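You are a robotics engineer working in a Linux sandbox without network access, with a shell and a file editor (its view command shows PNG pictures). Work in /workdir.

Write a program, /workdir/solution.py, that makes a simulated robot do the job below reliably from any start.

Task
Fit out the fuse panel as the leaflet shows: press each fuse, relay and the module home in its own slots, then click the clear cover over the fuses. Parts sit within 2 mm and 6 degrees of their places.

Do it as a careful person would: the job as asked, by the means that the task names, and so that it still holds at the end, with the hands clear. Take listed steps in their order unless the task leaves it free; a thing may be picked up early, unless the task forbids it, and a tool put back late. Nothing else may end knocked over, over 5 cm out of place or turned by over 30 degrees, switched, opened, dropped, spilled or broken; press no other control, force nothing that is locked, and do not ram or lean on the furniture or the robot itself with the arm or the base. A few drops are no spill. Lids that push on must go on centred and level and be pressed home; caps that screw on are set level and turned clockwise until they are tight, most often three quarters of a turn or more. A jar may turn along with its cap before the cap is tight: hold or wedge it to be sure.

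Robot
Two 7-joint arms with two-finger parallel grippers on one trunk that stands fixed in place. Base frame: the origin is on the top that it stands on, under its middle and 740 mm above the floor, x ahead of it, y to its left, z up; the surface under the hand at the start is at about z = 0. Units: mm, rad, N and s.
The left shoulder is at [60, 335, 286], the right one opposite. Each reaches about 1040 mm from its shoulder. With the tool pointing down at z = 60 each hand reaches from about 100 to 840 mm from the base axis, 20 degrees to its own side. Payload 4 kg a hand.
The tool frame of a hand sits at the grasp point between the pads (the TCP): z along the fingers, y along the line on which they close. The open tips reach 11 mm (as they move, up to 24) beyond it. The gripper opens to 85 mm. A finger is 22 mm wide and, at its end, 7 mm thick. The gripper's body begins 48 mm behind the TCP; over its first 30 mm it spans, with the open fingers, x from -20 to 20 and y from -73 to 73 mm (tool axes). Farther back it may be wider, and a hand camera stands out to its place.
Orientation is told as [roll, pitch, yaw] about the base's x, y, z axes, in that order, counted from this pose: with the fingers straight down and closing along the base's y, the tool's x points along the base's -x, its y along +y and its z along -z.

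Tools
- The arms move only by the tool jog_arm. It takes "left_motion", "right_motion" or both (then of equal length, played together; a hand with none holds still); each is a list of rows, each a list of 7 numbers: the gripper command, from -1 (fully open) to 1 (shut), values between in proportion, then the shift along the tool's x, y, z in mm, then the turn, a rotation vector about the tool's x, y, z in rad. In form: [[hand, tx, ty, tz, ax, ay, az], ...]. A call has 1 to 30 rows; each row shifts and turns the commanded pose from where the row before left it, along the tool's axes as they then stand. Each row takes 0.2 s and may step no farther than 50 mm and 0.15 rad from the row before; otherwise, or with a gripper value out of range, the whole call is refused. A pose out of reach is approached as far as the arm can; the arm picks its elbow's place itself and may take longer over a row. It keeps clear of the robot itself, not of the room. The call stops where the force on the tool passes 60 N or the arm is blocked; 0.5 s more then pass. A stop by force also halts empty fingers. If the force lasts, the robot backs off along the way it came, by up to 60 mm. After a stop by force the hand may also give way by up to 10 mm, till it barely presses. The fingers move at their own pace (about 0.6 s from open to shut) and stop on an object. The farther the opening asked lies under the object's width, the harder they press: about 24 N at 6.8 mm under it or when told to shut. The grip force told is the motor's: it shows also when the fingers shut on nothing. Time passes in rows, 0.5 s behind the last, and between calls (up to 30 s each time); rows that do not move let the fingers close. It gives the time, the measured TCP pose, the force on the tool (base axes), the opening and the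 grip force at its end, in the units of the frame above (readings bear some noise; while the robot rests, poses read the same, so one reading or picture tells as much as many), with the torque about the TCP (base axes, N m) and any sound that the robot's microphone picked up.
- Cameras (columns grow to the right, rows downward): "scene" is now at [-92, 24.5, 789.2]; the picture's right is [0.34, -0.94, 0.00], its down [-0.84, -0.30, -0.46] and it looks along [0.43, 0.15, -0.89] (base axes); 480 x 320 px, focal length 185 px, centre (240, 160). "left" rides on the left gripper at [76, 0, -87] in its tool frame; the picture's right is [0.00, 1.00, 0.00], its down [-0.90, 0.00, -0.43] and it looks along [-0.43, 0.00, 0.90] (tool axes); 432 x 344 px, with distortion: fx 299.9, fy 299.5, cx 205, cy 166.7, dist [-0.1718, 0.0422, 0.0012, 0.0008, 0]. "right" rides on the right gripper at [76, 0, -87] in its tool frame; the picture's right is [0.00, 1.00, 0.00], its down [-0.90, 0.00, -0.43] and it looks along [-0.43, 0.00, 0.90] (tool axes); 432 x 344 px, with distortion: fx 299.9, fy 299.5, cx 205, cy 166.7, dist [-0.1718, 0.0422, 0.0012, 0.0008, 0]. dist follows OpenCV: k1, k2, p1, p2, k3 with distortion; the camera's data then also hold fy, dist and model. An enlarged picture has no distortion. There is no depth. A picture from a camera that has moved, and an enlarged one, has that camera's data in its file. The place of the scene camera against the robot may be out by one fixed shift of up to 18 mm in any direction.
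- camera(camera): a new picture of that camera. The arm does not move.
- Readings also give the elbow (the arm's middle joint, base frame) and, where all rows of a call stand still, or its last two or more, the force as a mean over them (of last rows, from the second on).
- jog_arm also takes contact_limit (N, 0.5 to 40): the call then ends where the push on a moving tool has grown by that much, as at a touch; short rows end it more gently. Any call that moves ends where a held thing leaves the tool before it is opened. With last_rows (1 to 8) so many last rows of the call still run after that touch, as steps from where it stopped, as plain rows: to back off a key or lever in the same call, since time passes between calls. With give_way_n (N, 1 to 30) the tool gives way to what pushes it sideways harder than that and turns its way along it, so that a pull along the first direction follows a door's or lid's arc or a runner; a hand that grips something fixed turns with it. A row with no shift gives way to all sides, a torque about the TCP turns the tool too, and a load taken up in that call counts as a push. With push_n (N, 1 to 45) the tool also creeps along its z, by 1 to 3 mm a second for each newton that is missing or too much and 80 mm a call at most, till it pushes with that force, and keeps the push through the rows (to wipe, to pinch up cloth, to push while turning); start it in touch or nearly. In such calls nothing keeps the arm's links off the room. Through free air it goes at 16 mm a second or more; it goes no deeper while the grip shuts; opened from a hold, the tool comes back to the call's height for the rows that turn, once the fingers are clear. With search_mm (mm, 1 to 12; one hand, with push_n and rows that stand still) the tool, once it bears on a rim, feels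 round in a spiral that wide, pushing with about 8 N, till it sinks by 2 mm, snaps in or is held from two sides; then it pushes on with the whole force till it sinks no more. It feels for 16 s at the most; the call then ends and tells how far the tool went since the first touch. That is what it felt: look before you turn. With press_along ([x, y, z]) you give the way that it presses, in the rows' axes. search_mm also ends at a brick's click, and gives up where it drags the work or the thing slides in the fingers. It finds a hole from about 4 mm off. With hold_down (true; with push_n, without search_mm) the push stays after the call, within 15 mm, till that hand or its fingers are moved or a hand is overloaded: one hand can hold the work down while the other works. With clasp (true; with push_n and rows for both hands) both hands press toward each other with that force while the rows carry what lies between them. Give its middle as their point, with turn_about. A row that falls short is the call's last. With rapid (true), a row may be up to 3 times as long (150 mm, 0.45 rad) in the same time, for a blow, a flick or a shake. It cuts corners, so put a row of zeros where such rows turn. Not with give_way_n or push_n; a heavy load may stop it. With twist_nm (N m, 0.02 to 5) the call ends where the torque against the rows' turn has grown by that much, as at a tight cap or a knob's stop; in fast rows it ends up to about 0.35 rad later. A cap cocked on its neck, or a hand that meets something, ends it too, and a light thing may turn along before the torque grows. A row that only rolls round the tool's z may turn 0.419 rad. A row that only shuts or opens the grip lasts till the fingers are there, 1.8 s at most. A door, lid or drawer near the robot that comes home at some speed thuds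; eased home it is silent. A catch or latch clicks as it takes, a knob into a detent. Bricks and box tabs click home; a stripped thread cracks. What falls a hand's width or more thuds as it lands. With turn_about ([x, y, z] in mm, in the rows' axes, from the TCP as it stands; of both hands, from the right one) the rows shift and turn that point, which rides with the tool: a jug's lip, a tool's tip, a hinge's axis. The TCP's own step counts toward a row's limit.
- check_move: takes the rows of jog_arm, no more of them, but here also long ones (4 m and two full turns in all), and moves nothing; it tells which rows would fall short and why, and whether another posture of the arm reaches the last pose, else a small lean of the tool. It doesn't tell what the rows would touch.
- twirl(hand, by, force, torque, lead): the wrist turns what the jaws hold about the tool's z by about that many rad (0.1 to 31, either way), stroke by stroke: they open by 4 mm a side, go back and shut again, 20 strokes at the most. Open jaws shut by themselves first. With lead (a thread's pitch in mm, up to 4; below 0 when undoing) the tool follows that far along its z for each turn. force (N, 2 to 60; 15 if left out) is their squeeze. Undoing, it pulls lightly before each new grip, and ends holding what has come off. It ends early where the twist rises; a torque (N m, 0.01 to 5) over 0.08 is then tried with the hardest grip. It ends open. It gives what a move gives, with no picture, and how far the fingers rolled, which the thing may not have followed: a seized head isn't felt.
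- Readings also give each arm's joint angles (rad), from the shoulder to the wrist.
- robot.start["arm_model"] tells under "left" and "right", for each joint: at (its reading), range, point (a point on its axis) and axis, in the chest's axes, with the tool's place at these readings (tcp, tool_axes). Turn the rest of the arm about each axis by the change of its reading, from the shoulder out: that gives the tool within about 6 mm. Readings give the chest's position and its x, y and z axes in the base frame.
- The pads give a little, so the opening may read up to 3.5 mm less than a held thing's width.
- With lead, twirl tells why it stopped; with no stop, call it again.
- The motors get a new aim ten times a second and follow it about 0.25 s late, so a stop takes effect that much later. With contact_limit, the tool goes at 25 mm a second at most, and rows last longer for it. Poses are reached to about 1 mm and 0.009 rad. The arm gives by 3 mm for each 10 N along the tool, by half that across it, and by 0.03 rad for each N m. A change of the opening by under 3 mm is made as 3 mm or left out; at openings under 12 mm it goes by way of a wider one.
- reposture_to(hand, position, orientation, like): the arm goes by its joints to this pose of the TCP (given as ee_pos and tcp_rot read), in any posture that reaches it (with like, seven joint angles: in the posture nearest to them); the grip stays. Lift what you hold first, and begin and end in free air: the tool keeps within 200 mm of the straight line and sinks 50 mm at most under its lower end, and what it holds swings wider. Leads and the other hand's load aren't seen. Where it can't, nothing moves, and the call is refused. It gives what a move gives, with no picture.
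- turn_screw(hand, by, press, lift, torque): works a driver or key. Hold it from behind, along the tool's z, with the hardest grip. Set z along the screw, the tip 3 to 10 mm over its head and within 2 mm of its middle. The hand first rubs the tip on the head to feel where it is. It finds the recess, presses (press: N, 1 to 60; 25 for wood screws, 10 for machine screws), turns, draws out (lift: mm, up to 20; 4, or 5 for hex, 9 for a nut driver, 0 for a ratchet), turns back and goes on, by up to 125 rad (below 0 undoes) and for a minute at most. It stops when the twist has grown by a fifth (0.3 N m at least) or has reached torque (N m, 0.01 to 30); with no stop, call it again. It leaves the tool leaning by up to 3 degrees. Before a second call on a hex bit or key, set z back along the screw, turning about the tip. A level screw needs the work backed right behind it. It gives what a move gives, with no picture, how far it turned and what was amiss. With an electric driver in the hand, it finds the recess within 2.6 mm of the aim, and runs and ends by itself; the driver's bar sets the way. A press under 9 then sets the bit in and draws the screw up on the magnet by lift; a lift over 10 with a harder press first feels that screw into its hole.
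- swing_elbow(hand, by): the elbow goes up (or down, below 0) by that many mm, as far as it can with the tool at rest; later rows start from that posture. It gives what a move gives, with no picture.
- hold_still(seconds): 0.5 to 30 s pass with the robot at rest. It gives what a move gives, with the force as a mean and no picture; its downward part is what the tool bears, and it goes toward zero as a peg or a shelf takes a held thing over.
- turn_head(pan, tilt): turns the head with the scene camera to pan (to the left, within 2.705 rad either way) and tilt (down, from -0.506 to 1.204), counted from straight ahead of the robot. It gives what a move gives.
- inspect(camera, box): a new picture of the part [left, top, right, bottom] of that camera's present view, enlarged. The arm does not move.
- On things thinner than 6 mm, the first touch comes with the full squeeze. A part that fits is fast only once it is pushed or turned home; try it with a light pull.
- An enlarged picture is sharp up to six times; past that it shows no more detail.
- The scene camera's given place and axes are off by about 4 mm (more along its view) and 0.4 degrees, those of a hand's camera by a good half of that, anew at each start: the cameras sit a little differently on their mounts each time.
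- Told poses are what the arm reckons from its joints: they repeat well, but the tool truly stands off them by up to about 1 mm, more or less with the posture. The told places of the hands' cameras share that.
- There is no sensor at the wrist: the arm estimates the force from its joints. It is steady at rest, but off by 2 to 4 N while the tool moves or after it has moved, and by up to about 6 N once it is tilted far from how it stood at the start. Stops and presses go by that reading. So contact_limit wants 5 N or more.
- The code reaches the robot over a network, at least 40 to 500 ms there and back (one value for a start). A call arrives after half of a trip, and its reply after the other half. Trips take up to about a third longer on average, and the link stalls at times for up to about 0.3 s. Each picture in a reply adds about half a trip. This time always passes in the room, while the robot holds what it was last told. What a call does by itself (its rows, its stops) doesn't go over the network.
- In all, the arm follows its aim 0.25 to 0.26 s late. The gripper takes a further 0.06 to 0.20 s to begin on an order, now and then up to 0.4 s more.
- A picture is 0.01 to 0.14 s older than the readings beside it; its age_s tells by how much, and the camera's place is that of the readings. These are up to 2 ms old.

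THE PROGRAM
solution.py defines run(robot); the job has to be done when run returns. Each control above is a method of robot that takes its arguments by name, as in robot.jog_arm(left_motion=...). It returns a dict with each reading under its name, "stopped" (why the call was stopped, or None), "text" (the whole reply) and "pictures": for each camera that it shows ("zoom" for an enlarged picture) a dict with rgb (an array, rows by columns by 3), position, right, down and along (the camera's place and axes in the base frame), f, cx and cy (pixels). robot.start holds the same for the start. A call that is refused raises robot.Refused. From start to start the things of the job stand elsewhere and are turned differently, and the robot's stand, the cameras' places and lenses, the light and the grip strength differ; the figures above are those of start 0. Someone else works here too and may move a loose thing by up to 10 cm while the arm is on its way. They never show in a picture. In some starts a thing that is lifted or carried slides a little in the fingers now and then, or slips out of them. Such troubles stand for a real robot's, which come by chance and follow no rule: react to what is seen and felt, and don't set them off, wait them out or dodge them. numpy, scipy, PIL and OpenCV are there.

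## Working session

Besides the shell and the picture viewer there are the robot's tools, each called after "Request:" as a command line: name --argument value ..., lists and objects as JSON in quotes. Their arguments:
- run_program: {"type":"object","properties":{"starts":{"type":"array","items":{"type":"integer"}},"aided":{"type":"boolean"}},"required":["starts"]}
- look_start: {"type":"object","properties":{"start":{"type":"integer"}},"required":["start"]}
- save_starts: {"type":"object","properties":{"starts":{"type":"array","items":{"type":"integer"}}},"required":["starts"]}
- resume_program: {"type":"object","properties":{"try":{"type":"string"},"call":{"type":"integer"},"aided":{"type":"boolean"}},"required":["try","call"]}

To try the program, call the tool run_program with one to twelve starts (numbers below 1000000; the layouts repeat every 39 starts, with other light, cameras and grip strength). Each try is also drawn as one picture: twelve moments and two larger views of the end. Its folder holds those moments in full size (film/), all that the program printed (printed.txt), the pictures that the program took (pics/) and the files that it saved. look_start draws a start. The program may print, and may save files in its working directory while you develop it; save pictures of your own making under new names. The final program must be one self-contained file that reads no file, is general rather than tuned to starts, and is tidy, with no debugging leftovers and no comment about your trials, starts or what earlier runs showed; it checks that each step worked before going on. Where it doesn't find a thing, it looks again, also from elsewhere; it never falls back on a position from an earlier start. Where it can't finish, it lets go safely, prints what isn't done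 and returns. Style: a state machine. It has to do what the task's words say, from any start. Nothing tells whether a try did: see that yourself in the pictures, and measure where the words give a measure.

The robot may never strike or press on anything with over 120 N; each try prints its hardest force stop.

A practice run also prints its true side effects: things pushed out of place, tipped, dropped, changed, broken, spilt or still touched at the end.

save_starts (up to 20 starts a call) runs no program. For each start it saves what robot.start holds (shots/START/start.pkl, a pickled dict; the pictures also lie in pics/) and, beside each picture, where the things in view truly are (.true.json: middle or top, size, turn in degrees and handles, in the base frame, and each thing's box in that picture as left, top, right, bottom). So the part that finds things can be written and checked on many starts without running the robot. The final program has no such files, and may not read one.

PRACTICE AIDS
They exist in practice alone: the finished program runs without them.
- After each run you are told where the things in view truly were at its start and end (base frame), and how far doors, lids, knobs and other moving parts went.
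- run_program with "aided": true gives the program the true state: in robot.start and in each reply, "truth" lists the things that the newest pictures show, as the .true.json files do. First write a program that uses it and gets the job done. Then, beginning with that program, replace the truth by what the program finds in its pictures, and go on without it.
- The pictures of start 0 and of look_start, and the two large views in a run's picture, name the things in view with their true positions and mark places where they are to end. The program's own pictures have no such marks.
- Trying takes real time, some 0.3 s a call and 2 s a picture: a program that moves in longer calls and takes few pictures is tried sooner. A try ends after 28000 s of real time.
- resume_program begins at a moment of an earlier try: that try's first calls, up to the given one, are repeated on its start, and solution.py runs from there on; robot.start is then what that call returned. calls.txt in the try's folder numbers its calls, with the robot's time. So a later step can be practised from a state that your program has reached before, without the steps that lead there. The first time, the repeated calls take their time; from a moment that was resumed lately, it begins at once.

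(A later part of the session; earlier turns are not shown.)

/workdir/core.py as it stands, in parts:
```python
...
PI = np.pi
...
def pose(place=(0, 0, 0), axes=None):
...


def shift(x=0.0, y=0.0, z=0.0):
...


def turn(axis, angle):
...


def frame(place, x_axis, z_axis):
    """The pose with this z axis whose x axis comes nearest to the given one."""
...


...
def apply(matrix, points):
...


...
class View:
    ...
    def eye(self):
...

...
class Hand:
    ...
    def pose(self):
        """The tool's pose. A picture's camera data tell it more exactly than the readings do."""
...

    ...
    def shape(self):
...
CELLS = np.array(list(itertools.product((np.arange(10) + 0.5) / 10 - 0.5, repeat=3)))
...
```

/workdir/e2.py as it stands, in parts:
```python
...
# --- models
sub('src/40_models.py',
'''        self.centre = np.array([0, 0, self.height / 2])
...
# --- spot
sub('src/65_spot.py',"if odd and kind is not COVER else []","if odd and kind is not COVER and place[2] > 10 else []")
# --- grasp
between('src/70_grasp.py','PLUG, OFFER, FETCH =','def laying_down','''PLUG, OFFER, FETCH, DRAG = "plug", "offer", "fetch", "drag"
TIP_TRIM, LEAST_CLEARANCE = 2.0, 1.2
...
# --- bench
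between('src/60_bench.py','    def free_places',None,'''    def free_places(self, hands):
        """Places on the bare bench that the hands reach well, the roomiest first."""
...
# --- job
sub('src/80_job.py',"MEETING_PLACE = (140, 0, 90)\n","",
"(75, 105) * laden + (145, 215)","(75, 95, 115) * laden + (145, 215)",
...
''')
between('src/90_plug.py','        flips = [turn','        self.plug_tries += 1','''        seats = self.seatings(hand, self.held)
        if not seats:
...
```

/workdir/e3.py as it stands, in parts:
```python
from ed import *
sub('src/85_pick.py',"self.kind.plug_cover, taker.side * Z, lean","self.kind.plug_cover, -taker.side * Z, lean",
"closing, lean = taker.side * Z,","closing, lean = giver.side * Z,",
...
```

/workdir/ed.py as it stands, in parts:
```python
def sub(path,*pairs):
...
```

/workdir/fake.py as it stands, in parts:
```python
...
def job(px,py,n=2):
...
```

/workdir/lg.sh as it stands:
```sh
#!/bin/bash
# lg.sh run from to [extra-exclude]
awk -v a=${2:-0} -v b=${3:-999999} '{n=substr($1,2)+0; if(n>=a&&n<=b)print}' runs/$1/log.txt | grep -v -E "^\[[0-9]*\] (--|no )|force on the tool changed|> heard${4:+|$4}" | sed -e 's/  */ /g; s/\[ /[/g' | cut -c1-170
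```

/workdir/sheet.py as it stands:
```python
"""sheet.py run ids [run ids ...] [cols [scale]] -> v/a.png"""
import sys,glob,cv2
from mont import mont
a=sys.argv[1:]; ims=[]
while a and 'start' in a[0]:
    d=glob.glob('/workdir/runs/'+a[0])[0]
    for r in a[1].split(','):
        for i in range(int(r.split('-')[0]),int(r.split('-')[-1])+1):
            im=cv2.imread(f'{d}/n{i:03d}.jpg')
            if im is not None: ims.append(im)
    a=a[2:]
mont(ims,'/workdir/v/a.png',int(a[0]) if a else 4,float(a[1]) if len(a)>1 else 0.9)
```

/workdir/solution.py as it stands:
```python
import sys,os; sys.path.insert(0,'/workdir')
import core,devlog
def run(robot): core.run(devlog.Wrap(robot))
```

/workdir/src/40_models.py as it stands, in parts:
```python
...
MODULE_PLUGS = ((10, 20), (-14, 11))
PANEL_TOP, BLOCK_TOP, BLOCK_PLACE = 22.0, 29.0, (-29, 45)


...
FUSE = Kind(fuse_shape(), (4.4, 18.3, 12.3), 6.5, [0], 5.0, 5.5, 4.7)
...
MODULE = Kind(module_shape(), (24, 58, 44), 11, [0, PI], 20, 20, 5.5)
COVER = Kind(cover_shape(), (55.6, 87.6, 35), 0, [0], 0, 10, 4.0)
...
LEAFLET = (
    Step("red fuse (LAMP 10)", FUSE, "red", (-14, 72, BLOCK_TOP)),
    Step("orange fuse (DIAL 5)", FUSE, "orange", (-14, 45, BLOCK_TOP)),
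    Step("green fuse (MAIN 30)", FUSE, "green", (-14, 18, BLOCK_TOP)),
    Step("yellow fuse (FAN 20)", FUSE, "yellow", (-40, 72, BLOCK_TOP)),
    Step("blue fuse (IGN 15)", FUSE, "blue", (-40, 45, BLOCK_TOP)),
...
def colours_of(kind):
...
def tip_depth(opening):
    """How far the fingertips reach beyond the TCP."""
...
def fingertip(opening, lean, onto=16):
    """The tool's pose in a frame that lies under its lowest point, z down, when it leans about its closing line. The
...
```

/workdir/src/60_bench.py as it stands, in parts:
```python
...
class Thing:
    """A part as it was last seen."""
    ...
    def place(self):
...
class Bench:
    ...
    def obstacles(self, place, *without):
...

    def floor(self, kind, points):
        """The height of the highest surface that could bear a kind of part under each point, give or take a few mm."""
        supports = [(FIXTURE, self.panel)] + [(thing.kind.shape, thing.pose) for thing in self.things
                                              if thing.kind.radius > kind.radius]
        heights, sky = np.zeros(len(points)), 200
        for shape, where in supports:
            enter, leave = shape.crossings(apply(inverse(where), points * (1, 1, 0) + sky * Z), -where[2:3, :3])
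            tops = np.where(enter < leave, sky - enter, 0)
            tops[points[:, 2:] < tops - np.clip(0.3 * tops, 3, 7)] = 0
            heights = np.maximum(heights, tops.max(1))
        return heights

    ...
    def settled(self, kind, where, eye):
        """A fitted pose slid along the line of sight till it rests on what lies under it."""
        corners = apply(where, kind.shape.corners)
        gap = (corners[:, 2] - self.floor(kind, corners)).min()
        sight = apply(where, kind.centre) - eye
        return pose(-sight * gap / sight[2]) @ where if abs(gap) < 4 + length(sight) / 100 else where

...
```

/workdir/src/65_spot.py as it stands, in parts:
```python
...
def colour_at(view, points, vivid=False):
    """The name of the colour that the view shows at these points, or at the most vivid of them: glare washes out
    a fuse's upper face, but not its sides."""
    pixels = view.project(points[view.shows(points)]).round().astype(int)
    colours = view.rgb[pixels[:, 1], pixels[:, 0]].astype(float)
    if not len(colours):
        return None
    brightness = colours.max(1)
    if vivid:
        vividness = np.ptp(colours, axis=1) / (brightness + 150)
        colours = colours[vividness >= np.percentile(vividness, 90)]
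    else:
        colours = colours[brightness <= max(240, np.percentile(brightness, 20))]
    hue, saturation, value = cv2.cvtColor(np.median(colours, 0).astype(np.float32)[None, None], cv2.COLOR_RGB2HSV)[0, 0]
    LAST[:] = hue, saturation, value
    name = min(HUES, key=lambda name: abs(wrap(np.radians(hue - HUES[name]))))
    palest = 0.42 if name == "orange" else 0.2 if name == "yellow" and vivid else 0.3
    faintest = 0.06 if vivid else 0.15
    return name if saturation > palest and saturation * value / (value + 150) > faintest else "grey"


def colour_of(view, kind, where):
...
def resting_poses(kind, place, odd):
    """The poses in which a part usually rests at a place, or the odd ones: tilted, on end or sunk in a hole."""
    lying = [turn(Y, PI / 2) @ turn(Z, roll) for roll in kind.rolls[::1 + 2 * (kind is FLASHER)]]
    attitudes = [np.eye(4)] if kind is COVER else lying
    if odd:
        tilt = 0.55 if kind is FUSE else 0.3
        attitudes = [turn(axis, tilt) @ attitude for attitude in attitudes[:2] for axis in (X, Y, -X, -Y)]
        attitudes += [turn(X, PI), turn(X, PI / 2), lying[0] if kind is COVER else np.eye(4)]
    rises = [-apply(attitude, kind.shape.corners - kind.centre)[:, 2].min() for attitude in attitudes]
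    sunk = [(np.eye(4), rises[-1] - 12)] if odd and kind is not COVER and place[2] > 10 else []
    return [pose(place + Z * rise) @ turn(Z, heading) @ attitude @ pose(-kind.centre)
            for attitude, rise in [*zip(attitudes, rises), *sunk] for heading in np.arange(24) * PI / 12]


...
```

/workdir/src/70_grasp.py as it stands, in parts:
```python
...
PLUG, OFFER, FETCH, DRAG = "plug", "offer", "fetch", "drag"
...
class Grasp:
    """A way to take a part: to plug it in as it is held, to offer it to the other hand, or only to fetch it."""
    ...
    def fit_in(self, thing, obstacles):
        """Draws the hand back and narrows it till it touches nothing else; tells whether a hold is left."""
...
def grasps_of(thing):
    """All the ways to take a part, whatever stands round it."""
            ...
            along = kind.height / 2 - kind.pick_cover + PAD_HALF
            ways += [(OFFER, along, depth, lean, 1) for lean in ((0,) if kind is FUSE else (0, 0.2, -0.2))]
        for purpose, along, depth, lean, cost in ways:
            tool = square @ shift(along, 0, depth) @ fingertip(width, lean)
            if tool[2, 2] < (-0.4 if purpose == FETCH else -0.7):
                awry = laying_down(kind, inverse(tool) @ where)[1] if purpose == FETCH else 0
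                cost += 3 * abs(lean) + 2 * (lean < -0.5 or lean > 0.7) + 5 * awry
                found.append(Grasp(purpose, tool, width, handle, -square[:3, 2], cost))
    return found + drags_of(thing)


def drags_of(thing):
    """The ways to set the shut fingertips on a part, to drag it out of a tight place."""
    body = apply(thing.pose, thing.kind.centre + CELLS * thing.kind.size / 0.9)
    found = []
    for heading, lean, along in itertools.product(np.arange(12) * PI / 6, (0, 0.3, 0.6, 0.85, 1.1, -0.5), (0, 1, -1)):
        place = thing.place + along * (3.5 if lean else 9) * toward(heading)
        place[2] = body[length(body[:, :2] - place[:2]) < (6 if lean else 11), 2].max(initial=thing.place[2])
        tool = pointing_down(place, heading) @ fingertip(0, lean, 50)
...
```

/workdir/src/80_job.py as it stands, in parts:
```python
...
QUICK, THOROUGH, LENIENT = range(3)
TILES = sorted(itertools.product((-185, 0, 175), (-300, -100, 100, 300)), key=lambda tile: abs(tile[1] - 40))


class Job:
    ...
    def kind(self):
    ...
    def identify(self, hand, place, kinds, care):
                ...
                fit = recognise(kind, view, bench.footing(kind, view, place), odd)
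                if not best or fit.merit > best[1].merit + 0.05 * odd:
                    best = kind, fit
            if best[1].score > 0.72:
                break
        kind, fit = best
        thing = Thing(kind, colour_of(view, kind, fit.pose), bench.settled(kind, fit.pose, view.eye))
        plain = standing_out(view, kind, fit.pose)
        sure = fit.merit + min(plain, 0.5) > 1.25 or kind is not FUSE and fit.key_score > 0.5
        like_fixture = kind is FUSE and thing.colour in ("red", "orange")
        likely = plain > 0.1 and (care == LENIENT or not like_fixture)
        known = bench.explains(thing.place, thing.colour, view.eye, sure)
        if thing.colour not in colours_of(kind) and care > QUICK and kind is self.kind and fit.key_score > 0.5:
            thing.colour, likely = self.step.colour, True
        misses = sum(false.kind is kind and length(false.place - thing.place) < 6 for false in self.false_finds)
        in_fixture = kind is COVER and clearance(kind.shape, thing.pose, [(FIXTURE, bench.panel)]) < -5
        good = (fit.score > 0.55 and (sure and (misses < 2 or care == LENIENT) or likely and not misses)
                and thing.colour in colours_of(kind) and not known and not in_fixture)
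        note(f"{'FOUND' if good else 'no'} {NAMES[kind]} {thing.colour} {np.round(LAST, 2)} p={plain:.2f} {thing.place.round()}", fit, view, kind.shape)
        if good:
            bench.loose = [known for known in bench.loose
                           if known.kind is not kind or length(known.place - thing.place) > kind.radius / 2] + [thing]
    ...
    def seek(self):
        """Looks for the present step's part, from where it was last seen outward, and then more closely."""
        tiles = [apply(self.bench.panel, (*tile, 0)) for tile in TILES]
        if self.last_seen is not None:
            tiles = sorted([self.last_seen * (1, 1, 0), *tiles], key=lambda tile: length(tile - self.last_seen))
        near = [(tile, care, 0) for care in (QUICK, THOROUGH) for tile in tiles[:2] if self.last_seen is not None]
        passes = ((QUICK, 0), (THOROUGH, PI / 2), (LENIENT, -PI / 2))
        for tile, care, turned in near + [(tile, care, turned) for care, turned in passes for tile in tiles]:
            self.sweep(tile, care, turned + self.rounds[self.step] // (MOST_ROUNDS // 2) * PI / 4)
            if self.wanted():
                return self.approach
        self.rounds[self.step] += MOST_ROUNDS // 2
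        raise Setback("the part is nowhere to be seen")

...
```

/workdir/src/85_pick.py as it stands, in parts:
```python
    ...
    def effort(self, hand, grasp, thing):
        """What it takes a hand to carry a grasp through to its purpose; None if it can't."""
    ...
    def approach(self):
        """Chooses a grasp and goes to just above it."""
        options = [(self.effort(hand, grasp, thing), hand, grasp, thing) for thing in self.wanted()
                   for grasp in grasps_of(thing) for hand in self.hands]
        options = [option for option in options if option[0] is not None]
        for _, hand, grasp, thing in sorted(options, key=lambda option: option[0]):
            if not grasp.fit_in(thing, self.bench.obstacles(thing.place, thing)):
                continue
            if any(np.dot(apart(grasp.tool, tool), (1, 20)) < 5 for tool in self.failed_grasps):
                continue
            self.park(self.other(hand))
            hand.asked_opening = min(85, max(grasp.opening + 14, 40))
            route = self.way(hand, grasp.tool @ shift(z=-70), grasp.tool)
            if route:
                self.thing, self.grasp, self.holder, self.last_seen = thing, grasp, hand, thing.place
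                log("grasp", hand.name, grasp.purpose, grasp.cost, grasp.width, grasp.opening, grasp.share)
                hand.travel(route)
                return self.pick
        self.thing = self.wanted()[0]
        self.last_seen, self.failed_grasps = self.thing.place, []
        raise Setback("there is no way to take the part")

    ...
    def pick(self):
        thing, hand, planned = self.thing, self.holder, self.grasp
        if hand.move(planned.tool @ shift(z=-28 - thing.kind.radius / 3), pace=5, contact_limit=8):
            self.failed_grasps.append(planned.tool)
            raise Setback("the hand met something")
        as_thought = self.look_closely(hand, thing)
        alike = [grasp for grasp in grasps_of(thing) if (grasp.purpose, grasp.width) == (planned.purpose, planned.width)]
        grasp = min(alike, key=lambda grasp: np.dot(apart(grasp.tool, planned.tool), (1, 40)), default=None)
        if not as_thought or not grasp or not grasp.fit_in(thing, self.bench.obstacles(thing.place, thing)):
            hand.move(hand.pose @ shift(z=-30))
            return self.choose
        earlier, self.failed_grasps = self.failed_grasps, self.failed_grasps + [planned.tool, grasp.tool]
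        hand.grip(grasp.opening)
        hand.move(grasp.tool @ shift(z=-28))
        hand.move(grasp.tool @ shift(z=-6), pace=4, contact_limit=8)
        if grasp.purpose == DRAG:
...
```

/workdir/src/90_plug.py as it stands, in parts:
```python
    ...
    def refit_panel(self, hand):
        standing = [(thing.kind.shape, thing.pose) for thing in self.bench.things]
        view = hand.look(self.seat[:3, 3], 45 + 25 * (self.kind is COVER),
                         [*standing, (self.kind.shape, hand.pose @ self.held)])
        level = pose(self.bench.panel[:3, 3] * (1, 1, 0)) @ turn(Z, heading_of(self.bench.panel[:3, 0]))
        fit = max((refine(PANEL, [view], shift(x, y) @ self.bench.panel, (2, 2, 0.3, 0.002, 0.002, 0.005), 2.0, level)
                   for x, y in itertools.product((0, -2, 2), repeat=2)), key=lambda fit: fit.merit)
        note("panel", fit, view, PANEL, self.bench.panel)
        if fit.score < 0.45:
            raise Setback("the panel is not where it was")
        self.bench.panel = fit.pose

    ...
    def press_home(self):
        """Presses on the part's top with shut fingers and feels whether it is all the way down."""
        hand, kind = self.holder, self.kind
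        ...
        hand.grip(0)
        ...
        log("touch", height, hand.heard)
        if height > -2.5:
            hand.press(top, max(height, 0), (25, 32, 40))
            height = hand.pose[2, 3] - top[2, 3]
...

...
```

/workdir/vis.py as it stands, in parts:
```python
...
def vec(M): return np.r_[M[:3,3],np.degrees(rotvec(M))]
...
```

View /workdir/v/a.png

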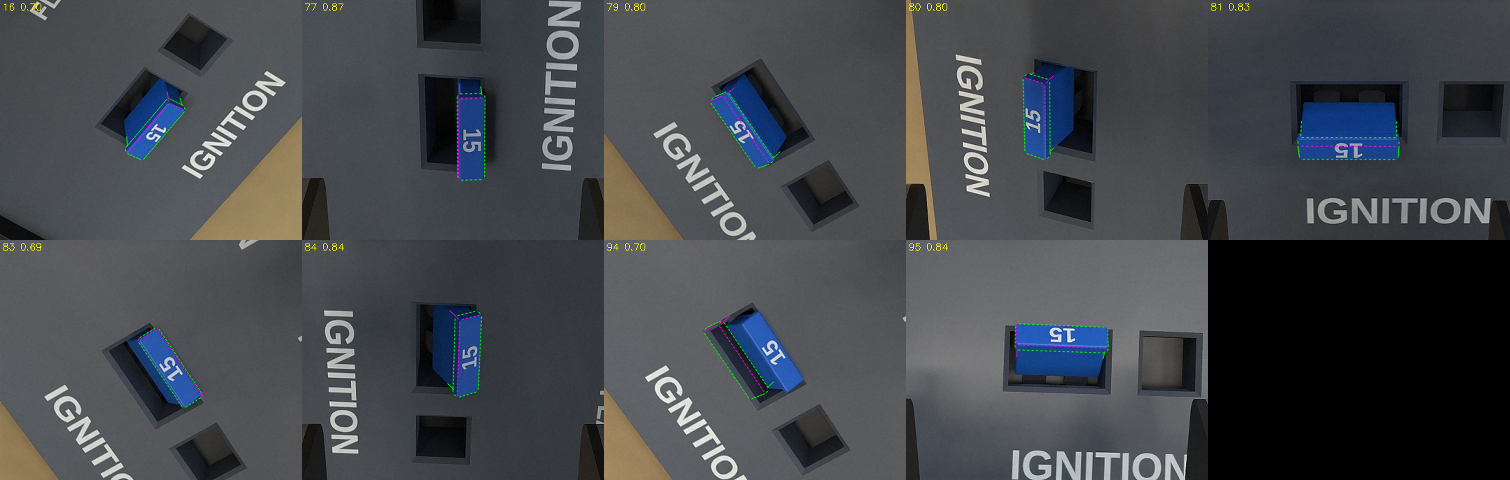

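```bash
cd /workdir && grep -h -E "no fuse (grey|None)" runs/0{23,24,25,30,31}_*/log.txt | sed -e 's/  */ /g; s/\[ /[/g' | awk '{for(i=1;i<=NF;i++){if($i~/^s=/)s=substr($i,3); if($i~/^k=/)k=substr($i,3)} if(s>0.6&&k>0.45)print}' | cut -c1-110 | head -30; echo; grep -h -E "FOUND (fuse|cover|flasher|module)" runs/031_*/log.txt | sed -e 's/  */ /g; s/\[ /[/g' | grep -E "FOUND fuse \w+ \[[0-9.]+ 0\.[012]|FOUND (cover|flasher) \w+ \[[0-9.]+ 0\.[3-9]" | cut -c1-120 | head -20
```

```text
[732] no fuse grey [215.62 0.18 174. ] p=0.01 [264. 211. 37.] #205 s=0.64 k=0.61 [262.57 209.68 42. -1.82 160.
[739] no fuse grey [0. 0.04 53. ] p=0.16 [203. 42. 29.] #174 s=0.72 k=0.56 [199.86 42.22 30.16 -2.5 57.27 -0.3
[210] no fuse grey [42.86 0.03 220. ] p=0.23 [293. 71. 18.] #58 s=0.61 k=0.58 [287.34 71.46 15.22 4.83 72.83 -
[350] no fuse grey [69. 0.17 233. ] p=0.19 [145. 314. 3.] #69 s=0.74 k=0.76 [145.93 319.58 1.93 76.91 59.82 -8
[419] no fuse grey [66.67 0.19 232. ] p=0.09 [144. 314. 3.] #101 s=0.75 k=0.82 [144.97 320.21 2.37 79.01 62.06
[546] no fuse grey [66.82 0.18 242. ] p=0.19 [144. 314. 3.] #148 s=0.75 k=0.78 [145.76 319.3 1.62 76.8 59.76 -
[609] no fuse grey [60. 0.11 254. ] p=0.11 [143. 314. 3.] #175 s=0.70 k=0.78 [144.92 319.75 2.46 79.26 62.03 -
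[429] no fuse None [221.25 0.12 132. ] p=0.00 [219. 239. 7.] #102 s=0.62 k=0.81 [218.77 232.97 6.6 -69.73 69.8
[488] no fuse None [207.27 0.09 119. ] p=0.00 [219. 239. 7.] #129 s=0.62 k=0.81 [218.8 232.99 6.57 -70.24 69.5
[360] no fuse grey [68.82 0.14 243. ] p=0.09 [144. 314. 3.] #72 s=0.60 k=0.57 [145.15 319.72 2.93 79.44 62.01 
[553] no fuse grey [67.06 0.16 218. ] p=0.08 [144. 314. 3.] #148 s=0.60 k=0.57 [145.49 319.84 2.94 80. 62.08 -
[560] no fuse grey [68.11 0.15 248. ] p=0.11 [144. 315. 3.] #152 s=0.70 k=0.71 [145.59 320.8 2.84 79.5 62.11 -
[620] no fuse grey [67.5 0.16 249. ] p=0.09 [144. 314. 3.] #179 s=0.60 k=0.57 [145.39 319.95 2.82 79.93 62.21 
[755] no fuse grey [35.87 0.42 110. ] p=0.08 [244. -49. 22.] #198 s=0.61 k=0.53 [244.49 -47.76 22.89 41.26 40.

[858] FOUND cover grey [36.92 0.36 179. ] p=0.00 [190. 80. 59.] #249 s=0.58 k=0.80 [189.56 62.8 62.71 -75.85 79.71 65.69
[1084] FOUND fuse blue [330. 0.08 48. ] p=0.00 [273. 93. 16.] #346 s=0.70 k=0.66 [273.96 93.24 16.4 -124.94 -124.65 -5.4
[1196] FOUND fuse blue [90. 0.05 167. ] p=0.38 [396. 164. 31.] #384 s=0.59 k=0.81 [394.72 163.22 19.3 2.04 -2.02 -135.54
[708] FOUND fuse blue [225. 0.29 56. ] p=0.53 [413. 21. 24.] #215 s=0.60 k=0.58 [414.12 23.34 11.38 -0.53 1.4 36.79]
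[1146] FOUND fuse blue [40.91 0.14 155. ] p=0.40 [445. 135. 31.] #393 s=0.61 k=0.81 [444.6 135.02 21.81 0.73 -3.5 9.01]
[1343] FOUND fuse blue [40. 0.14 166. ] p=0.40 [445. 135. 31.] #471 s=0.60 k=0.75 [444.49 135.07 21.66 4.56 0.9 -170.87]
[362] FOUND fuse yellow [68.33 0.16 224. ] p=0.08 [144. 314. 3.] #72 s=0.60 k=0.57 [145.47 319.75 3.06 79.52 61.95 -80.0
[380] FOUND fuse yellow [53.68 0.27 214. ] p=0.16 [170. 251. 3.] #74 s=0.77 k=0.81 [171.27 256.84 2.15 81.05 62.56 -78.9
```

```bash
cd /workdir && python - <<'E'
from ed import *
sub('src/65_spot.py','''    rises = [-apply(attitude, kind.shape.corners - kind.centre)[:, 2].min() for attitude in attitudes]
    sunk = [(np.eye(4), rises[-1] - 12)] if odd and kind is not COVER and place[2] > 10 else []
    return [pose(place + Z * rise) @ turn(Z, heading) @ attitude @ pose(-kind.centre)
            for attitude, rise in [*zip(attitudes, rises), *sunk] for heading in np.arange(24) * PI / 12]
''','''    rests = [(attitude, 0) for attitude in attitudes]
    if odd and kind is not COVER and place[2] > 10:
        rests += [(turn(Y, tilt), HOLE_DEPTH) for tilt in ((0, 0.5) if kind is FUSE else (0,))]
    return [pose(place - Z * (apply(attitude, kind.shape.corners - kind.centre)[:, 2].min() + sunk))
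            @ turn(Z, heading) @ attitude @ pose(-kind.centre)
            for attitude, sunk in rests for heading in np.arange(24) * PI / 12]
''','''    faintest = 0.06 if vivid else 0.15
    return name if saturation > palest and saturation * value / (value + 150) > faintest else "grey"''',
'''    faintest = 0.06 if vivid else 0.15
    if saturation > palest and saturation * value / (value + 150) > faintest:
        return name
    return "white" if vivid and value > 205 else "grey"''')
sub('src/40_models.py','''PANEL_TOP, BLOCK_TOP, BLOCK_PLACE = 22.0, 29.0, (-29, 45)''','''PANEL_TOP, BLOCK_TOP, BLOCK_PLACE = 22.0, 29.0, (-29, 45)
HOLE_DEPTH = 12.0''')
sub('src/60_bench.py','''        """A fitted pose slid along the line of sight till it rests on what lies under it."""
''','''        """A fitted pose slid along the line of sight till it rests on what lies under it. An upright part is left
        as it is, since its contacts may reach into a hole."""
        if kind.reach and where[2, 2] > 0.75:
            return where
''')
sub('src/80_job.py','''        if thing.colour not in colours_of(kind) and care > QUICK and kind is self.kind and fit.key_score > 0.5:
''','''        in_glare = thing.colour == "white" or thing.colour not in colours_of(kind) and fit.score > 0.75
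        if in_glare and care > QUICK and kind is self.kind and fit.key_score > 0.5:
''','''TILES = sorted(itertools.product((-185, 0, 175), (-300, -100, 100, 300)), key=lambda tile: abs(tile[1] - 40))
''','''TILES = sorted(itertools.product((-185, 0, 175), (-300, -100, 100, 300)), key=lambda tile: abs(tile[1] - 40))
OUTER_TILES = list(itertools.product((100, -130), (-500, 520)))
''','''        tiles = [apply(self.bench.panel, (*tile, 0)) for tile in TILES]
        if self.last_seen''','''        tiles = [apply(self.bench.panel, (*tile, 0)) for tile in TILES + OUTER_TILES]
        if self.last_seen''')
sub('src/90_plug.py','45 + 25 * (self.kind is COVER),','75 if self.kind in (MODULE, COVER) else 45,',
'''        if height > -2.5:
''','''        if -2.5 < height < kind.stall + 4:
''')
E
./build.sh; cat src/20_shape.py | sed -n 1,117p
```

```text
# --------------------------------------------------------------------------------------------------- solid models

class Shape:
    """Convex solids and flat marks, with sample points along all their edges. `rolling` tells how freely a round
    thing may be turned about its z axis."""

    def __init__(self, spacing, rolling=0.0):
        self.spacing, self.rolling = spacing, rolling
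        self.samples = np.zeros((0, 16))
        self.planes = np.zeros((0, 4))
        self.first_plane = []
        self.corners = np.zeros((0, 3))

    def edge(self, a, b, normal_a, normal_b, radius=0.0, smooth=False, weight=1.0, key=False):
        span = length(b - a)
        count = max(1, int((span - 2 * radius) / self.spacing + 0.51))
        along = radius + (np.arange(count) + 0.5) / count * (span - 2 * radius)
        weight *= min(1.0, span / self.spacing)
        rest = np.r_[(b - a) / span, normal_a, normal_b, radius, smooth, weight, key]
        rows = np.column_stack([a + along[:, None] * (b - a) / span, np.tile(rest, (count, 1))])
        self.samples = np.vstack([self.samples, rows])

    def solid(self, low, high, smooth=False, **style):
        """The hull of two matching rings of corners; a smooth one shows its side edges only as an outline."""
        low, high = np.asarray(low, float), np.asarray(high, float)
        middle = (low.mean(0) + high.mean(0)) / 2
        lid = np.cross(low[1] - low[0], low[2] - low[1])
        normals = unit(np.vstack([np.cross(np.roll(low, -1, 0) - low, high - low), lid, lid]))
        anchors = np.vstack([low, low[0], high[0]])
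        normals *= np.sign(((anchors - middle) * normals).sum(1))[:, None]
        self.first_plane.append(len(self.planes))
        self.planes = np.vstack([self.planes, np.column_stack([normals, (anchors * normals).sum(1)])])
        if style.get("weight", 1) > 0:
            self.corners = np.vstack([self.corners, low, high])
        for i in range(len(low)):
            j = (i + 1) % len(low)
            self.edge(low[i], low[j], normals[i], normals[-2], **style)
            self.edge(high[i], high[j], normals[i], normals[-1], **style)
            self.edge(low[j], high[j], normals[i], normals[j], smooth=smooth, **style)
        return self

    def box(self, size_x, size_y, bottom, top, x=0.0, y=0.0, **style):
        return self.solid(rectangle(size_x, size_y, bottom, x, y), rectangle(size_x, size_y, top, x, y), **style)

    def cone(self, low_radius, high_radius, bottom, top, x=0.0, y=0.0, **style):
        angles = np.arange(28) * 2 * PI / 28
        ring = np.column_stack([np.cos(angles), np.sin(angles), 0 * angles])
        return self.solid(ring * low_radius + (x, y, bottom), ring * high_radius + (x, y, top), smooth=True, **style)

    def blade(self, x, y, across, width, reach, thickness, bevel):
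        """A flat contact that points down from z = 0 and is wide along `across`."""
        half = width / 2
        outline = [(-half, 0), (-half, bevel - reach), (bevel - half, -reach),
                   (half - bevel, -reach), (half, bevel - reach), (half, 0)]
        ring = np.array([(x, y, 0) + across * side + Z * depth for side, depth in outline])
        offset = np.cross(across, Z) * thickness / 2
        return self.solid(ring - offset, ring + offset, key=True)

    def mark(self, size_x, size_y, z, x=0.0, y=0.0, **style):
        ring = rectangle(size_x, size_y, z, x, y)
        for i in range(4):
            self.edge(ring[i - 1], ring[i], Z, Z, **style)
        return self

    @property
    def middle(self):
        return (self.corners.min(0) + self.corners.max(0)) / 2

    def crossings(self, points, ways, margin=0.0):
        """How far along the rays from the points each solid, grown by the margin, is entered and left."""
        slope = ways @ self.planes[:, :3].T
        slope[np.abs(slope) < 1e-9] = 1e-9
        reach = (self.planes[:, 3] + margin - 0.02 - points @ self.planes[:, :3].T) / slope
        return (np.maximum.reduceat(np.where(slope < 0, reach, 0), self.first_plane, axis=1),
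                np.minimum.reduceat(np.where(slope > 0, reach, 1e6), self.first_plane, axis=1))

    def hides(self, points, eye, margin=0.0):
        """Which points are hidden from the eye by the solids."""
        enter, leave = self.crossings(points, unit(eye - points), margin)
        return (np.minimum(leave, length(eye - points)[:, None]) - np.maximum(enter, 0) > 0.01).any(1)

    def clearance(self, points):
        """About how far each point lies outside the solids (below 0: inside)."""
        heights = points @ self.planes[:, :3].T - self.planes[:, 3]
        return np.maximum.reduceat(heights, self.first_plane, axis=1).min(1)

    def seen_from(self, eye):
        """Points, directions, weights and key flags of the edge samples that show from the eye."""
        rows = self.samples[(self.samples[:, 14] > 0)]
        sight = eye - rows[:, :3]
        faces = ((sight * rows[:, 6:9]).sum(1) > 0).astype(int) + ((sight * rows[:, 9:12]).sum(1) > 0)
        keep = (faces == 1) | ((faces == 2) & (rows[:, 13] == 0))
        keep[keep] = ~self.hides(rows[keep, :3], eye)
        rows, sight, outline = rows[keep], sight[keep], faces[keep] == 1
        outward = rows[:, 6:9] + rows[:, 9:12]
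        bend = (rows[:, 6:9] * rows[:, 9:12]).sum(1, keepdims=True)
        sideways = unit(np.cross(rows[:, 3:6], sight))
        sideways *= np.sign((sideways * outward).sum(1))[:, None]
        bulge = np.where(outline[:, None], sideways, unit(outward)) - outward / (1 + bend)
        crease = np.where(outline | (bend[:, 0] > 0.999), 1.0, 0.35)
        return rows[:, :3] + rows[:, 12:13] * bulge, rows[:, 3:6], rows[:, 14] * crease, rows[:, 15] > 0


def clearance(shape, where, others):
    """About the least distance from a shape to any of the others, given as pairs of shape and pose."""
    least = 1e3
    for other, there in others:
        across = inverse(there) @ where
        least = min(least, other.clearance(apply(across, shape.samples[:, :3])).min(),
                    shape.clearance(apply(inverse(across), other.samples[:, :3])).min())
    return least


def rectangle(size_x, size_y, z, x=0.0, y=0.0):
    return np.array([(x + i * size_x / 2, y + j * size_y / 2, z) for i, j in ((-1, -1), (1, -1), (1, 1), (-1, 1))])
```

Request:
run_program --starts '[53,92,90]' --aided true

```text
start 53: the program ran to its end; ended at 1157 s after 751 calls; force stops 0; side effects: none; picture: runs/032_start53/film.png
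truly, at the start (base frame, mm): red fuse middle [395.0, 453.0, 2.0], turned 115.0 degrees; orange fuse middle [466.0, 290.0, 2.0], turned 121.0 degrees; green fuse middle [485.0, 224.0, 2.0], turned -10.0 degrees; blue fuse middle [246.0, 92.0, 18.0], turned 90.0 degrees; black relay middle [174.0, -184.0, 14.0], turned -169.0 degrees; blue relay middle [430.0, 33.0, 14.0], turned 37.0 degrees; black relay middle [381.0, 157.0, 14.0], turned 143.0 degrees; flasher relay middle [372.0, 65.0, 15.0], turned -176.0 degrees; ignition module middle [461.0, 149.0, 12.0], turned 99.0 degrees; fuse cover middle [390.0, 266.0, 18.0], turned 45.0 degrees; ignition holder middle [377.0, -52.0, 7.0], turned -90.0 degrees; relay holder middle [264.0, -62.0, 7.0], turned -90.0 degrees; fuse panel leaflet middle [623.0, 168.0, 133.0], turned -94.0 degrees; fuse holder middle [268.0, 333.0, 7.0], turned -90.0 degrees; red scrap tray middle [265.0, 855.0, 13.0], turned -90.0 degrees; red banded input gear middle [312.0, -252.0, 10.0], turned -90.0 degrees
truly, at the end (base frame, mm): red fuse middle [260.0, 210.0, 32.0], turned 90.0 degrees; orange fuse middle [260.0, 183.0, 32.0], turned 90.0 degrees; green fuse middle [260.0, 156.0, 32.0], turned 90.0 degrees; yellow fuse middle [234.0, 210.0, 32.0], turned 90.0 degrees; blue fuse middle [234.0, 183.0, 32.0], turned -90.0 degrees; purple fuse middle [234.0, 156.0, 32.0], turned 90.0 degrees; black relay middle [307.0, 210.0, 30.0], turned -90.0 degrees; blue relay middle [307.0, 164.0, 30.0], turned -90.0 degrees; black relay middle [307.0, 118.0, 30.0], turned -90.0 degrees; flasher relay middle [307.0, 68.0, 34.0], turned -90.0 degrees; ignition module middle [249.0, 82.0, 39.0], turned -90.0 degrees; fuse cover middle [245.0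, 183.0, 40.0], turned 90.0 degrees; output shaft middle [442.0, -379.0, 59.0], turned -90.0 degrees; blue banded output gear middle [267.0, -707.0, 10.0], turned -90.0 degrees; large knurled nut middle [432.0, -467.0, 8.0], turned 180.0 degrees; white banded output gear middle [372.0, -717.0, 10.0], turned -90.0 degrees
The fuse panel is fitted out.

start 92: the program ran to its end; ended at 4970 s after 3626 calls; force stops 0; side effects: none; picture: runs/032_start92/film.png
truly, at the start (base frame, mm): red fuse middle [395.0, 453.0, 2.0], turned 115.0 degrees; orange fuse middle [466.0, 290.0, 2.0], turned 121.0 degrees; green fuse middle [485.0, 224.0, 2.0], turned -10.0 degrees; blue fuse middle [246.0, 92.0, 18.0], turned 90.0 degrees; black relay middle [174.0, -184.0, 14.0], turned -169.0 degrees; blue relay middle [430.0, 33.0, 14.0], turned 37.0 degrees; black relay middle [381.0, 157.0, 14.0], turned 143.0 degrees; flasher relay middle [372.0, 65.0, 15.0], turned -176.0 degrees; ignition module middle [461.0, 149.0, 12.0], turned 99.0 degrees; fuse cover middle [390.0, 266.0, 18.0], turned 45.0 degrees; ignition holder middle [377.0, -52.0, 7.0], turned -90.0 degrees; fuse holder middle [268.0, 333.0, 7.0], turned -90.0 degrees; relay holder middle [264.0, -62.0, 7.0], turned -90.0 degrees; fuse panel leaflet middle [623.0, 168.0, 133.0], turned -94.0 degrees; red banded input gear middle [312.0, -252.0, 10.0], turned -90.0 degrees; input shaft middle [442.0, -325.0, 59.0], turned -90.0 degrees
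truly, at the end (base frame, mm): red fuse middle [260.0, 210.0, 32.0], turned 90.0 degrees; orange fuse middle [260.0, 183.0, 32.0], turned 90.0 degrees; green fuse middle [260.0, 156.0, 32.0], turned 90.0 degrees; blue fuse middle [249.0, 92.0, 17.0], turned 90.0 degrees; black relay middle [307.0, 210.0, 30.0], turned -90.0 degrees; blue relay middle [307.0, 164.0, 30.0], turned -91.0 degrees; black relay middle [307.0, 118.0, 30.0], turned -90.0 degrees; flasher relay middle [307.0, 68.0, 34.0], turned -90.0 degrees; ignition module middle [389.0, 168.0, 12.0], turned -123.0 degrees; fuse cover middle [390.0, 266.0, 18.0], turned 45.0 degrees; output shaft middle [442.0, -379.0, 59.0], turned -90.0 degrees; blue banded output gear middle [267.0, -707.0, 10.0], turned -90.0 degrees; large knurled nut middle [432.0, -467.0, 8.0], turned 180.0 degrees; white banded output gear middle [372.0, -717.0, 10.0], turned -90.0 degrees; ball bearing middle [347.0, -397.0, 5.0], turned -90.0 degrees; ball bearing middle [272.0, -397.0, 5.0], turned -90.0 degrees
Not done: blue fuse (IGN 15), ignition module, fuse cover

start 90: the program ran to its end; ended at 1072 s after 777 calls; force stops 0; side effects: none; picture: runs/032_start90/film.png
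truly, at the start (base frame, mm): red fuse middle [360.0, 403.0, 2.0], turned -168.0 degrees; orange fuse middle [307.0, 234.0, 2.0], turned 170.0 degrees; green fuse middle [81.0, 150.0, 2.0], turned -63.0 degrees; blue fuse middle [291.0, 73.0, 6.0], turned 100.0 degrees; purple fuse middle [324.0, 288.0, 2.0], turned 171.0 degrees; black relay middle [360.0, 103.0, 14.0], turned 163.0 degrees; blue relay middle [65.0, -102.0, 14.0], turned -110.0 degrees; black relay middle [129.0, -108.0, 14.0], turned 1.0 degrees; flasher relay middle [314.0, 195.0, 15.0], turned -25.0 degrees; ignition module middle [396.0, 179.0, 12.0], turned 132.0 degrees; fuse panel leaflet middle [545.0, 110.0, 133.0], turned -89.0 degrees; ignition holder middle [327.0, -2.0, 7.0], turned -90.0 degrees; relay holder middle [214.0, -12.0, 7.0], turned -90.0 degrees; red banded input gear middle [262.0, -202.0, 10.0], turned -90.0 degrees; input shaft middle [392.0, -275.0, 59.0], turned -90.0 degrees; yellow banded input gear middle [307.0, -267.0, 10.0], turned -90.0 degrees
truly, at the end (base frame, mm): red fuse middle [210.0, 260.0, 32.0], turned 90.0 degrees; orange fuse middle [210.0, 233.0, 32.0], turned 90.0 degrees; green fuse middle [210.0, 206.0, 32.0], turned 90.0 degrees; yellow fuse middle [184.0, 260.0, 32.0], turned 90.0 degrees; blue fuse middle [184.0, 233.0, 32.0], turned 90.0 degrees; purple fuse middle [184.0, 206.0, 32.0], turned 90.0 degrees; black relay middle [257.0, 168.0, 30.0], turned -90.0 degrees; blue relay middle [257.0, 214.0, 30.0], turned -90.0 degrees; black relay middle [257.0, 260.0, 30.0], turned -90.0 degrees; flasher relay middle [257.0, 118.0, 34.0], turned -91.0 degrees; ignition module middle [199.0, 132.0, 39.0], turned -90.0 degrees; fuse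 cover middle [195.0, 233.0, 40.0], turned 90.0 degrees; white banded output gear middle [322.0, -667.0, 10.0], turned -90.0 degrees; blue banded output gear middle [217.0, -657.0, 10.0], turned -90.0 degrees; bearing plate middle [412.0, -686.0, 6.0], turned -90.0 degrees; large knurled nut middle [382.0, -417.0, 8.0], turned 180.0 degrees
The fuse panel is fitted out.
```

```bash
cd /workdir && grep -n "FOUND fuse blue" runs/032_start92/log.txt | head -3 | cut -c1-160; n=$(grep -m1 "===== blue fuse" runs/032_start92/log.txt | tr -d '[' | cut -d']' -f1); ./lg.sh 032_start92 $n $((n+130)) 'pads' | head -50; echo;  n=$(grep -m1 "===== blue fuse" runs/032_start53/log.txt | tr -d '[' | cut -d']' -f1); ./lg.sh 032_start53 $n $((n+30)) 'pads' | head -12
```

```text
23:[53] FOUND fuse blue [217.36   0.81 197.  ] p=0.11 [246.  90.  23.] #17 s=0.68 k=0.00 [246.7   90.23  16.84   0.41  -7.8   -0.49]
241:[490] FOUND fuse blue [216.79   0.86 196.  ] p=0.13 [249.  89.  24.] #146 s=0.77 k=0.00 [246.88  89.19  18.11   6.43  21.31   4.2 ]
442:[1011] FOUND fuse blue [217.05   0.89 168.  ] p=0.29 [249.  85.  27.] #331 s=0.64 k=0.00 [247.65  85.01  21.12  -1.29   8.04   0.19]
[270] pressed -0.18 ['snap']
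[270] ===== blue fuse (IGN 15)
[273] grasp right plug 0 4.4 16.4 0.4
[276] above #72 s=0.85 k=0.00 [-1.21 3.27 1.2 1.38 -0.98 0.42]
[281] width 0.0 [-0.4 0.1 2.9] 20.2 [-0.02 -0.15 -0.9 ] [1.35 0.66 0.13 1.9 0.13 0.51 0.21]
[282] SETBACK blue fuse (IGN 15) pick the fingers did not shut on the part
[284] ===== blue fuse (IGN 15)
[312] FOUND fuse orange [33.82 0.65 85. ] p=0.26 [294. -90. 21.] #88 s=0.61 k=0.80 [294.18 -92.73 20.69 -43.77 47.16 80.99]

[355] pressed -0.32 ['snap']
[355] ===== blue fuse (IGN 15)
[358] grasp right plug 0 4.4 8.9 0.3
[361] above #88 s=0.85 k=0.00 [-0.29 2.45 1.88 3.06 2.27 -2.27]
[366] width 5.6 [-1.9 0.5 0.8] 23.9 [-0.64 0.07 -0.49] [1.65 0.79 0.55 1.73 -0.24 0.78 -2.63]
[374] held right blue [218.12 0.73 117. ] #90 s=0.67 k=0.81 [-0.11 -2.65 -1.53 -8.37 0.01 0.03]
[374] own ref c=0.63 #91 s=0.48 k=0.10 [-0.05 0.38 -0.63 0.97 -0.01 0.03]
[380] own c=0.61/0.63 #92 s=0.52 k=0.14 [0. 0. 0. 0. 0. 0.]
[381] panel #93 s=0.85 k=0.62 [-0.13 -0.38 -0.22 -0.04 0.08 -0.02]
[383] own c=0.69/0.63 #94 s=0.56 k=0.13 [0. 0. 0. 0. 0. 0.]
[384] panel #95 s=0.86 k=0.73 [0. 0.1 -0.02 0. -0.03 0.03]
```

```bash
cd /workdir && ./lg.sh 032_start92 480 700 'pads' | head -30;  python sheet.py 032_start92 17,72,73,74,146,147,148 032_start53 88 4 0.9; grep -E "#7[3-9] " runs/032_start92/log.txt | cut -c1-150
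```

```text
[490] FOUND fuse blue [216.79 0.86 196. ] p=0.13 [249. 89. 24.] #146 s=0.77 k=0.00 [246.88 89.19 18.11 6.43 21.31 4.2 ]
[493] grasp right fetch 8.37 18.3 30.3 0.35
[497] above #147 s=0.77 k=0.00 [-0.53 2. -0.88 -2.92 1.45 -2.85]
[502] width 0.0 [-1.8 -2.1 3.4] 19.9 [-0.36 0.45 -1.56] [0.82 0.75 -0.36 1.77 0.21 0.67 1.91]
[503] SETBACK blue fuse (IGN 15) pick the fingers did not shut on the part
[505] ===== blue fuse (IGN 15)
[288] no fuse blue [216.97   0.86 230.  ] p=0.08 [247.  93.  21.] #73 s=0.77 k=0.00 [ 250.12   92.47   15.88   49.3    -1.48 -172.76]
[289] no fuse orange [ 39.43   0.42 166.  ] p=0.30 [292. -29.  21.] #74 s=0.50 k=0.77 [292.36 -32.15  20.05 -48.04  43.37  82.01]
[293] no fuse blue [217.08   0.85 209.  ] p=0.10 [247.  92.  22.] #75 s=0.84 k=0.00 [ 250.33   91.86   16.25   47.85   -4.01 -171.61]
[297] no fuse blue [216.97   0.86 215.  ] p=0.10 [247.  93.  22.] #76 s=0.73 k=0.00 [ 250.23   92.81   16.84   49.24   -1.55 -172.76]
[298] no fuse yellow [ 39.72   0.42 170.  ] p=0.31 [292. -29.  21.] #77 s=0.49 k=0.77 [292.25 -32.04  20.12 -48.    43.24  82.05]
[299] no fuse orange [34.14  0.64 90.  ] p=0.26 [235. -30.  21.] #78 s=0.56 k=0.00 [233.66 -38.15  15.07 -43.32  50.04  80.09]
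[300] no fuse grey [212.5    0.23 105.  ] p=0.05 [246.  70.  27.] #79 s=0.45 k=0.00 [246.24  62.25  21.89 -58.79  53.1   76.44]
```

View /workdir/v/a.png

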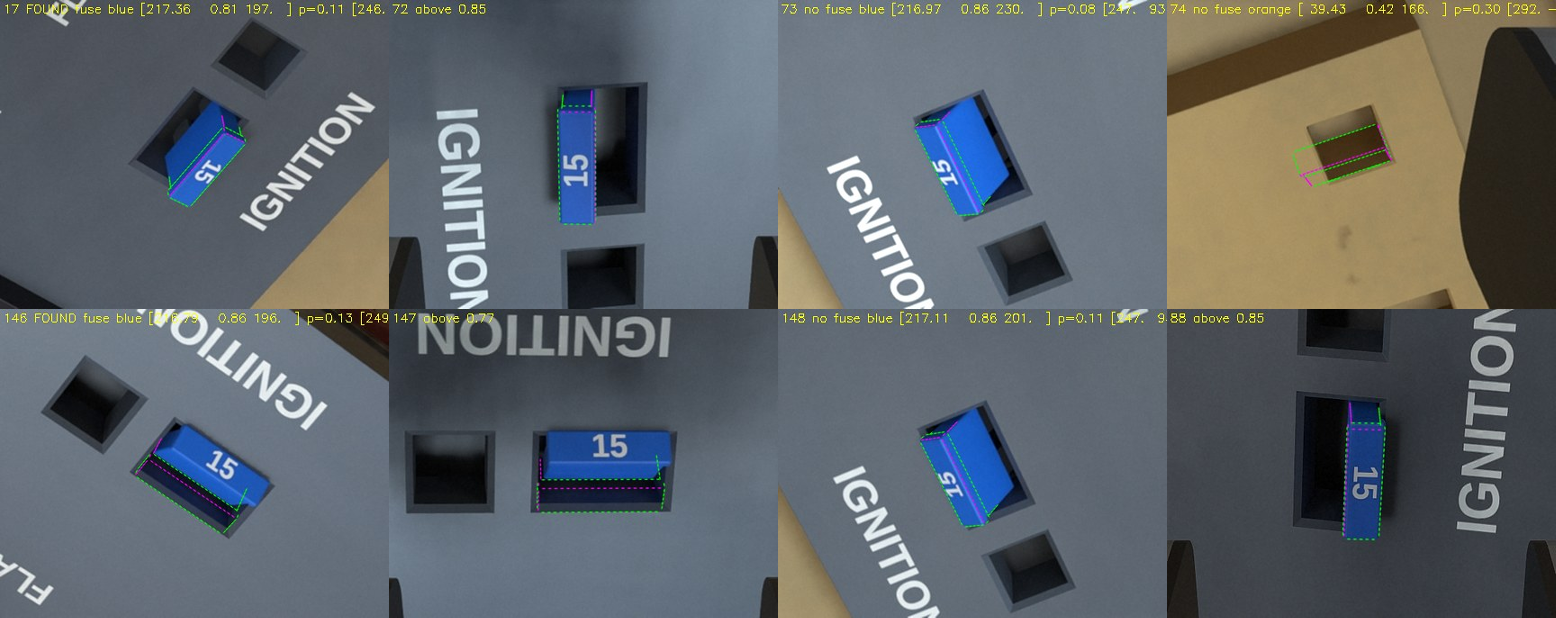

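```bash
cd /workdir && python - <<'E'
from ed import *
sub('src/40_models.py','''HOLE_DEPTH = 12.0''','''HOLE_DEPTH, WIDE_SOCKET = 12.0, (-25, -46, PANEL_TOP)''')
sub('src/60_bench.py','''    def floor(self, kind, points):''','''    def in_socket(self, thing):
        """Whether a part is a fuse that has got into the module's wider socket."""
        return thing.kind is FUSE and np.abs(thing.place - apply(self.panel, WIDE_SOCKET)).max() < 9

    def grasps(self, thing):
        return grasps_of(thing) + drags_of(thing) + socket_grasps(self.panel) * int(self.in_socket(thing))

    def floor(self, kind, points):''')
sub('src/70_grasp.py','''    return found + drags_of(thing)
''','''    return found


def socket_grasps(panel):
    """The ways to take a fuse by its ends with the fingertips on the panel, however it leans in the socket."""
    mouth, width = panel @ pose(WIDE_SOCKET), FUSE.size[1]
    handle = apply(mouth, 3 * (CELLS + Z))
    return [Grasp(FETCH, mouth @ frame(-0.7 * Z, side, -Z) @ shift(along) @ fingertip(width, 0), width, handle, Z, cost)
            for side in (X, -X) for along, cost in ((0, -3), (6, -2), (-6, -2))]
''')
sub('src/85_pick.py','''                   for grasp in grasps_of(thing) for hand in self.hands]''','''                   for grasp in self.bench.grasps(thing) for hand in self.hands]''',
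'''        alike = [grasp for grasp in grasps_of(thing) if (grasp.purpose, grasp.width) == (planned.purpose, planned.width)]
''','''        alike = [grasp for grasp in self.bench.grasps(thing)
                 if (grasp.purpose, grasp.width) == (planned.purpose, planned.width)]
''')
sub('src/80_job.py','''        sure = fit.merit + min(plain, 0.5) > 1.25 or kind is not FUSE and fit.key_score > 0.5
''','''        sure = fit.merit + min(plain, 0.5) > 1.25 or kind is not FUSE and fit.key_score > 0.5 or bench.in_socket(thing)
''')
E
./build.sh; cat dev_resume.py; grep -n "===== blue fuse" runs/032_start92/log.txt | head -2; python - <<'E'
from fake import *
j=job(274,138)
for tilt in (0,0.5,-0.5):
    t=Thing(FUSE,'blue',shift(249,92,16)@turn(Y,tilt)); j.bench.loose=[t]; j.step=LEAFLET[4]
    o=sorted([(j.effort(h,g,t),i,h,g) for i,g in enumerate(j.bench.grasps(t)) for h in j.hands if j.effort(h,g,t) is not None],key=lambda o:o[:2])
    for e,_,h,g in o[:3]: print(round(e,2),h.name,g.purpose,g.fit_in(t,j.bench.obstacles(t.place,t)),g.opening,g.share,vec(g.tool).round(1),round(g.tool[2,3]-tip_depth(18.3),1))
E
```

```text
import sys,os,pickle; sys.path.insert(0,'/workdir')
import core,devlog
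SHOT,DONE,UPTO=4,[0,1,2],4
def run(robot):
    st=dict(pickle.load(open(f'/workdir/shots/{SHOT}/start.pkl','rb'))); first=dict(st)
    w=devlog.Wrap(robot); w.start=st
    j=core.Job(w); j.readings.update({k:v for k,v in robot.start.items() if k!='pictures'})
    j.bench.fitted=[core.LEAFLET[i] for i in DONE]
    for s in core.LEAFLET[UPTO:]: j.rounds[s]=99
    j.run()
157:[270] ===== blue fuse (IGN 15)
166:[284] ===== blue fuse (IGN 15)
-3.0 right fetch True 30.3 1.0 [249.   92.   45.8 180.    0.    0. ] 21.3
-3.0 right fetch True 30.3 1.0 [249.   92.   45.8   0.  180.    0. ] 21.3
-2.62 left fetch True 30.3 1.0 [249.   92.   45.8 180.    0.    0. ] 21.3
-3.0 right fetch True 30.3 1.0 [249.   92.   45.8 180.    0.    0. ] 21.3
-3.0 right fetch True 30.3 1.0 [249.   92.   45.8   0.  180.    0. ] 21.3
-2.62 left fetch True 30.3 1.0 [249.   92.   45.8 180.    0.    0. ] 21.3
-3.0 right fetch True 30.3 1.0 [249.   92.   45.8 180.    0.    0. ] 21.3
-3.0 right fetch True 30.3 1.0 [249.   92.   45.8   0.  180.    0. ] 21.3
-2.62 left fetch True 30.3 1.0 [249.   92.   45.8 180.    0.    0. ] 21.3
```

Request:
save_starts --starts '[92]'

```text
shots/92: start.pkl, pics/000_scene.true.json, pics/000_right.true.json, pics/000_left.true.json
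```

```bash
cd /workdir && sed -i 's/^SHOT,DONE,UPTO=.*/SHOT,DONE,UPTO=92,[0,1,2,3],5/' dev_resume.py && cp dev_resume.py solution.py
```

```text
(no output)
```

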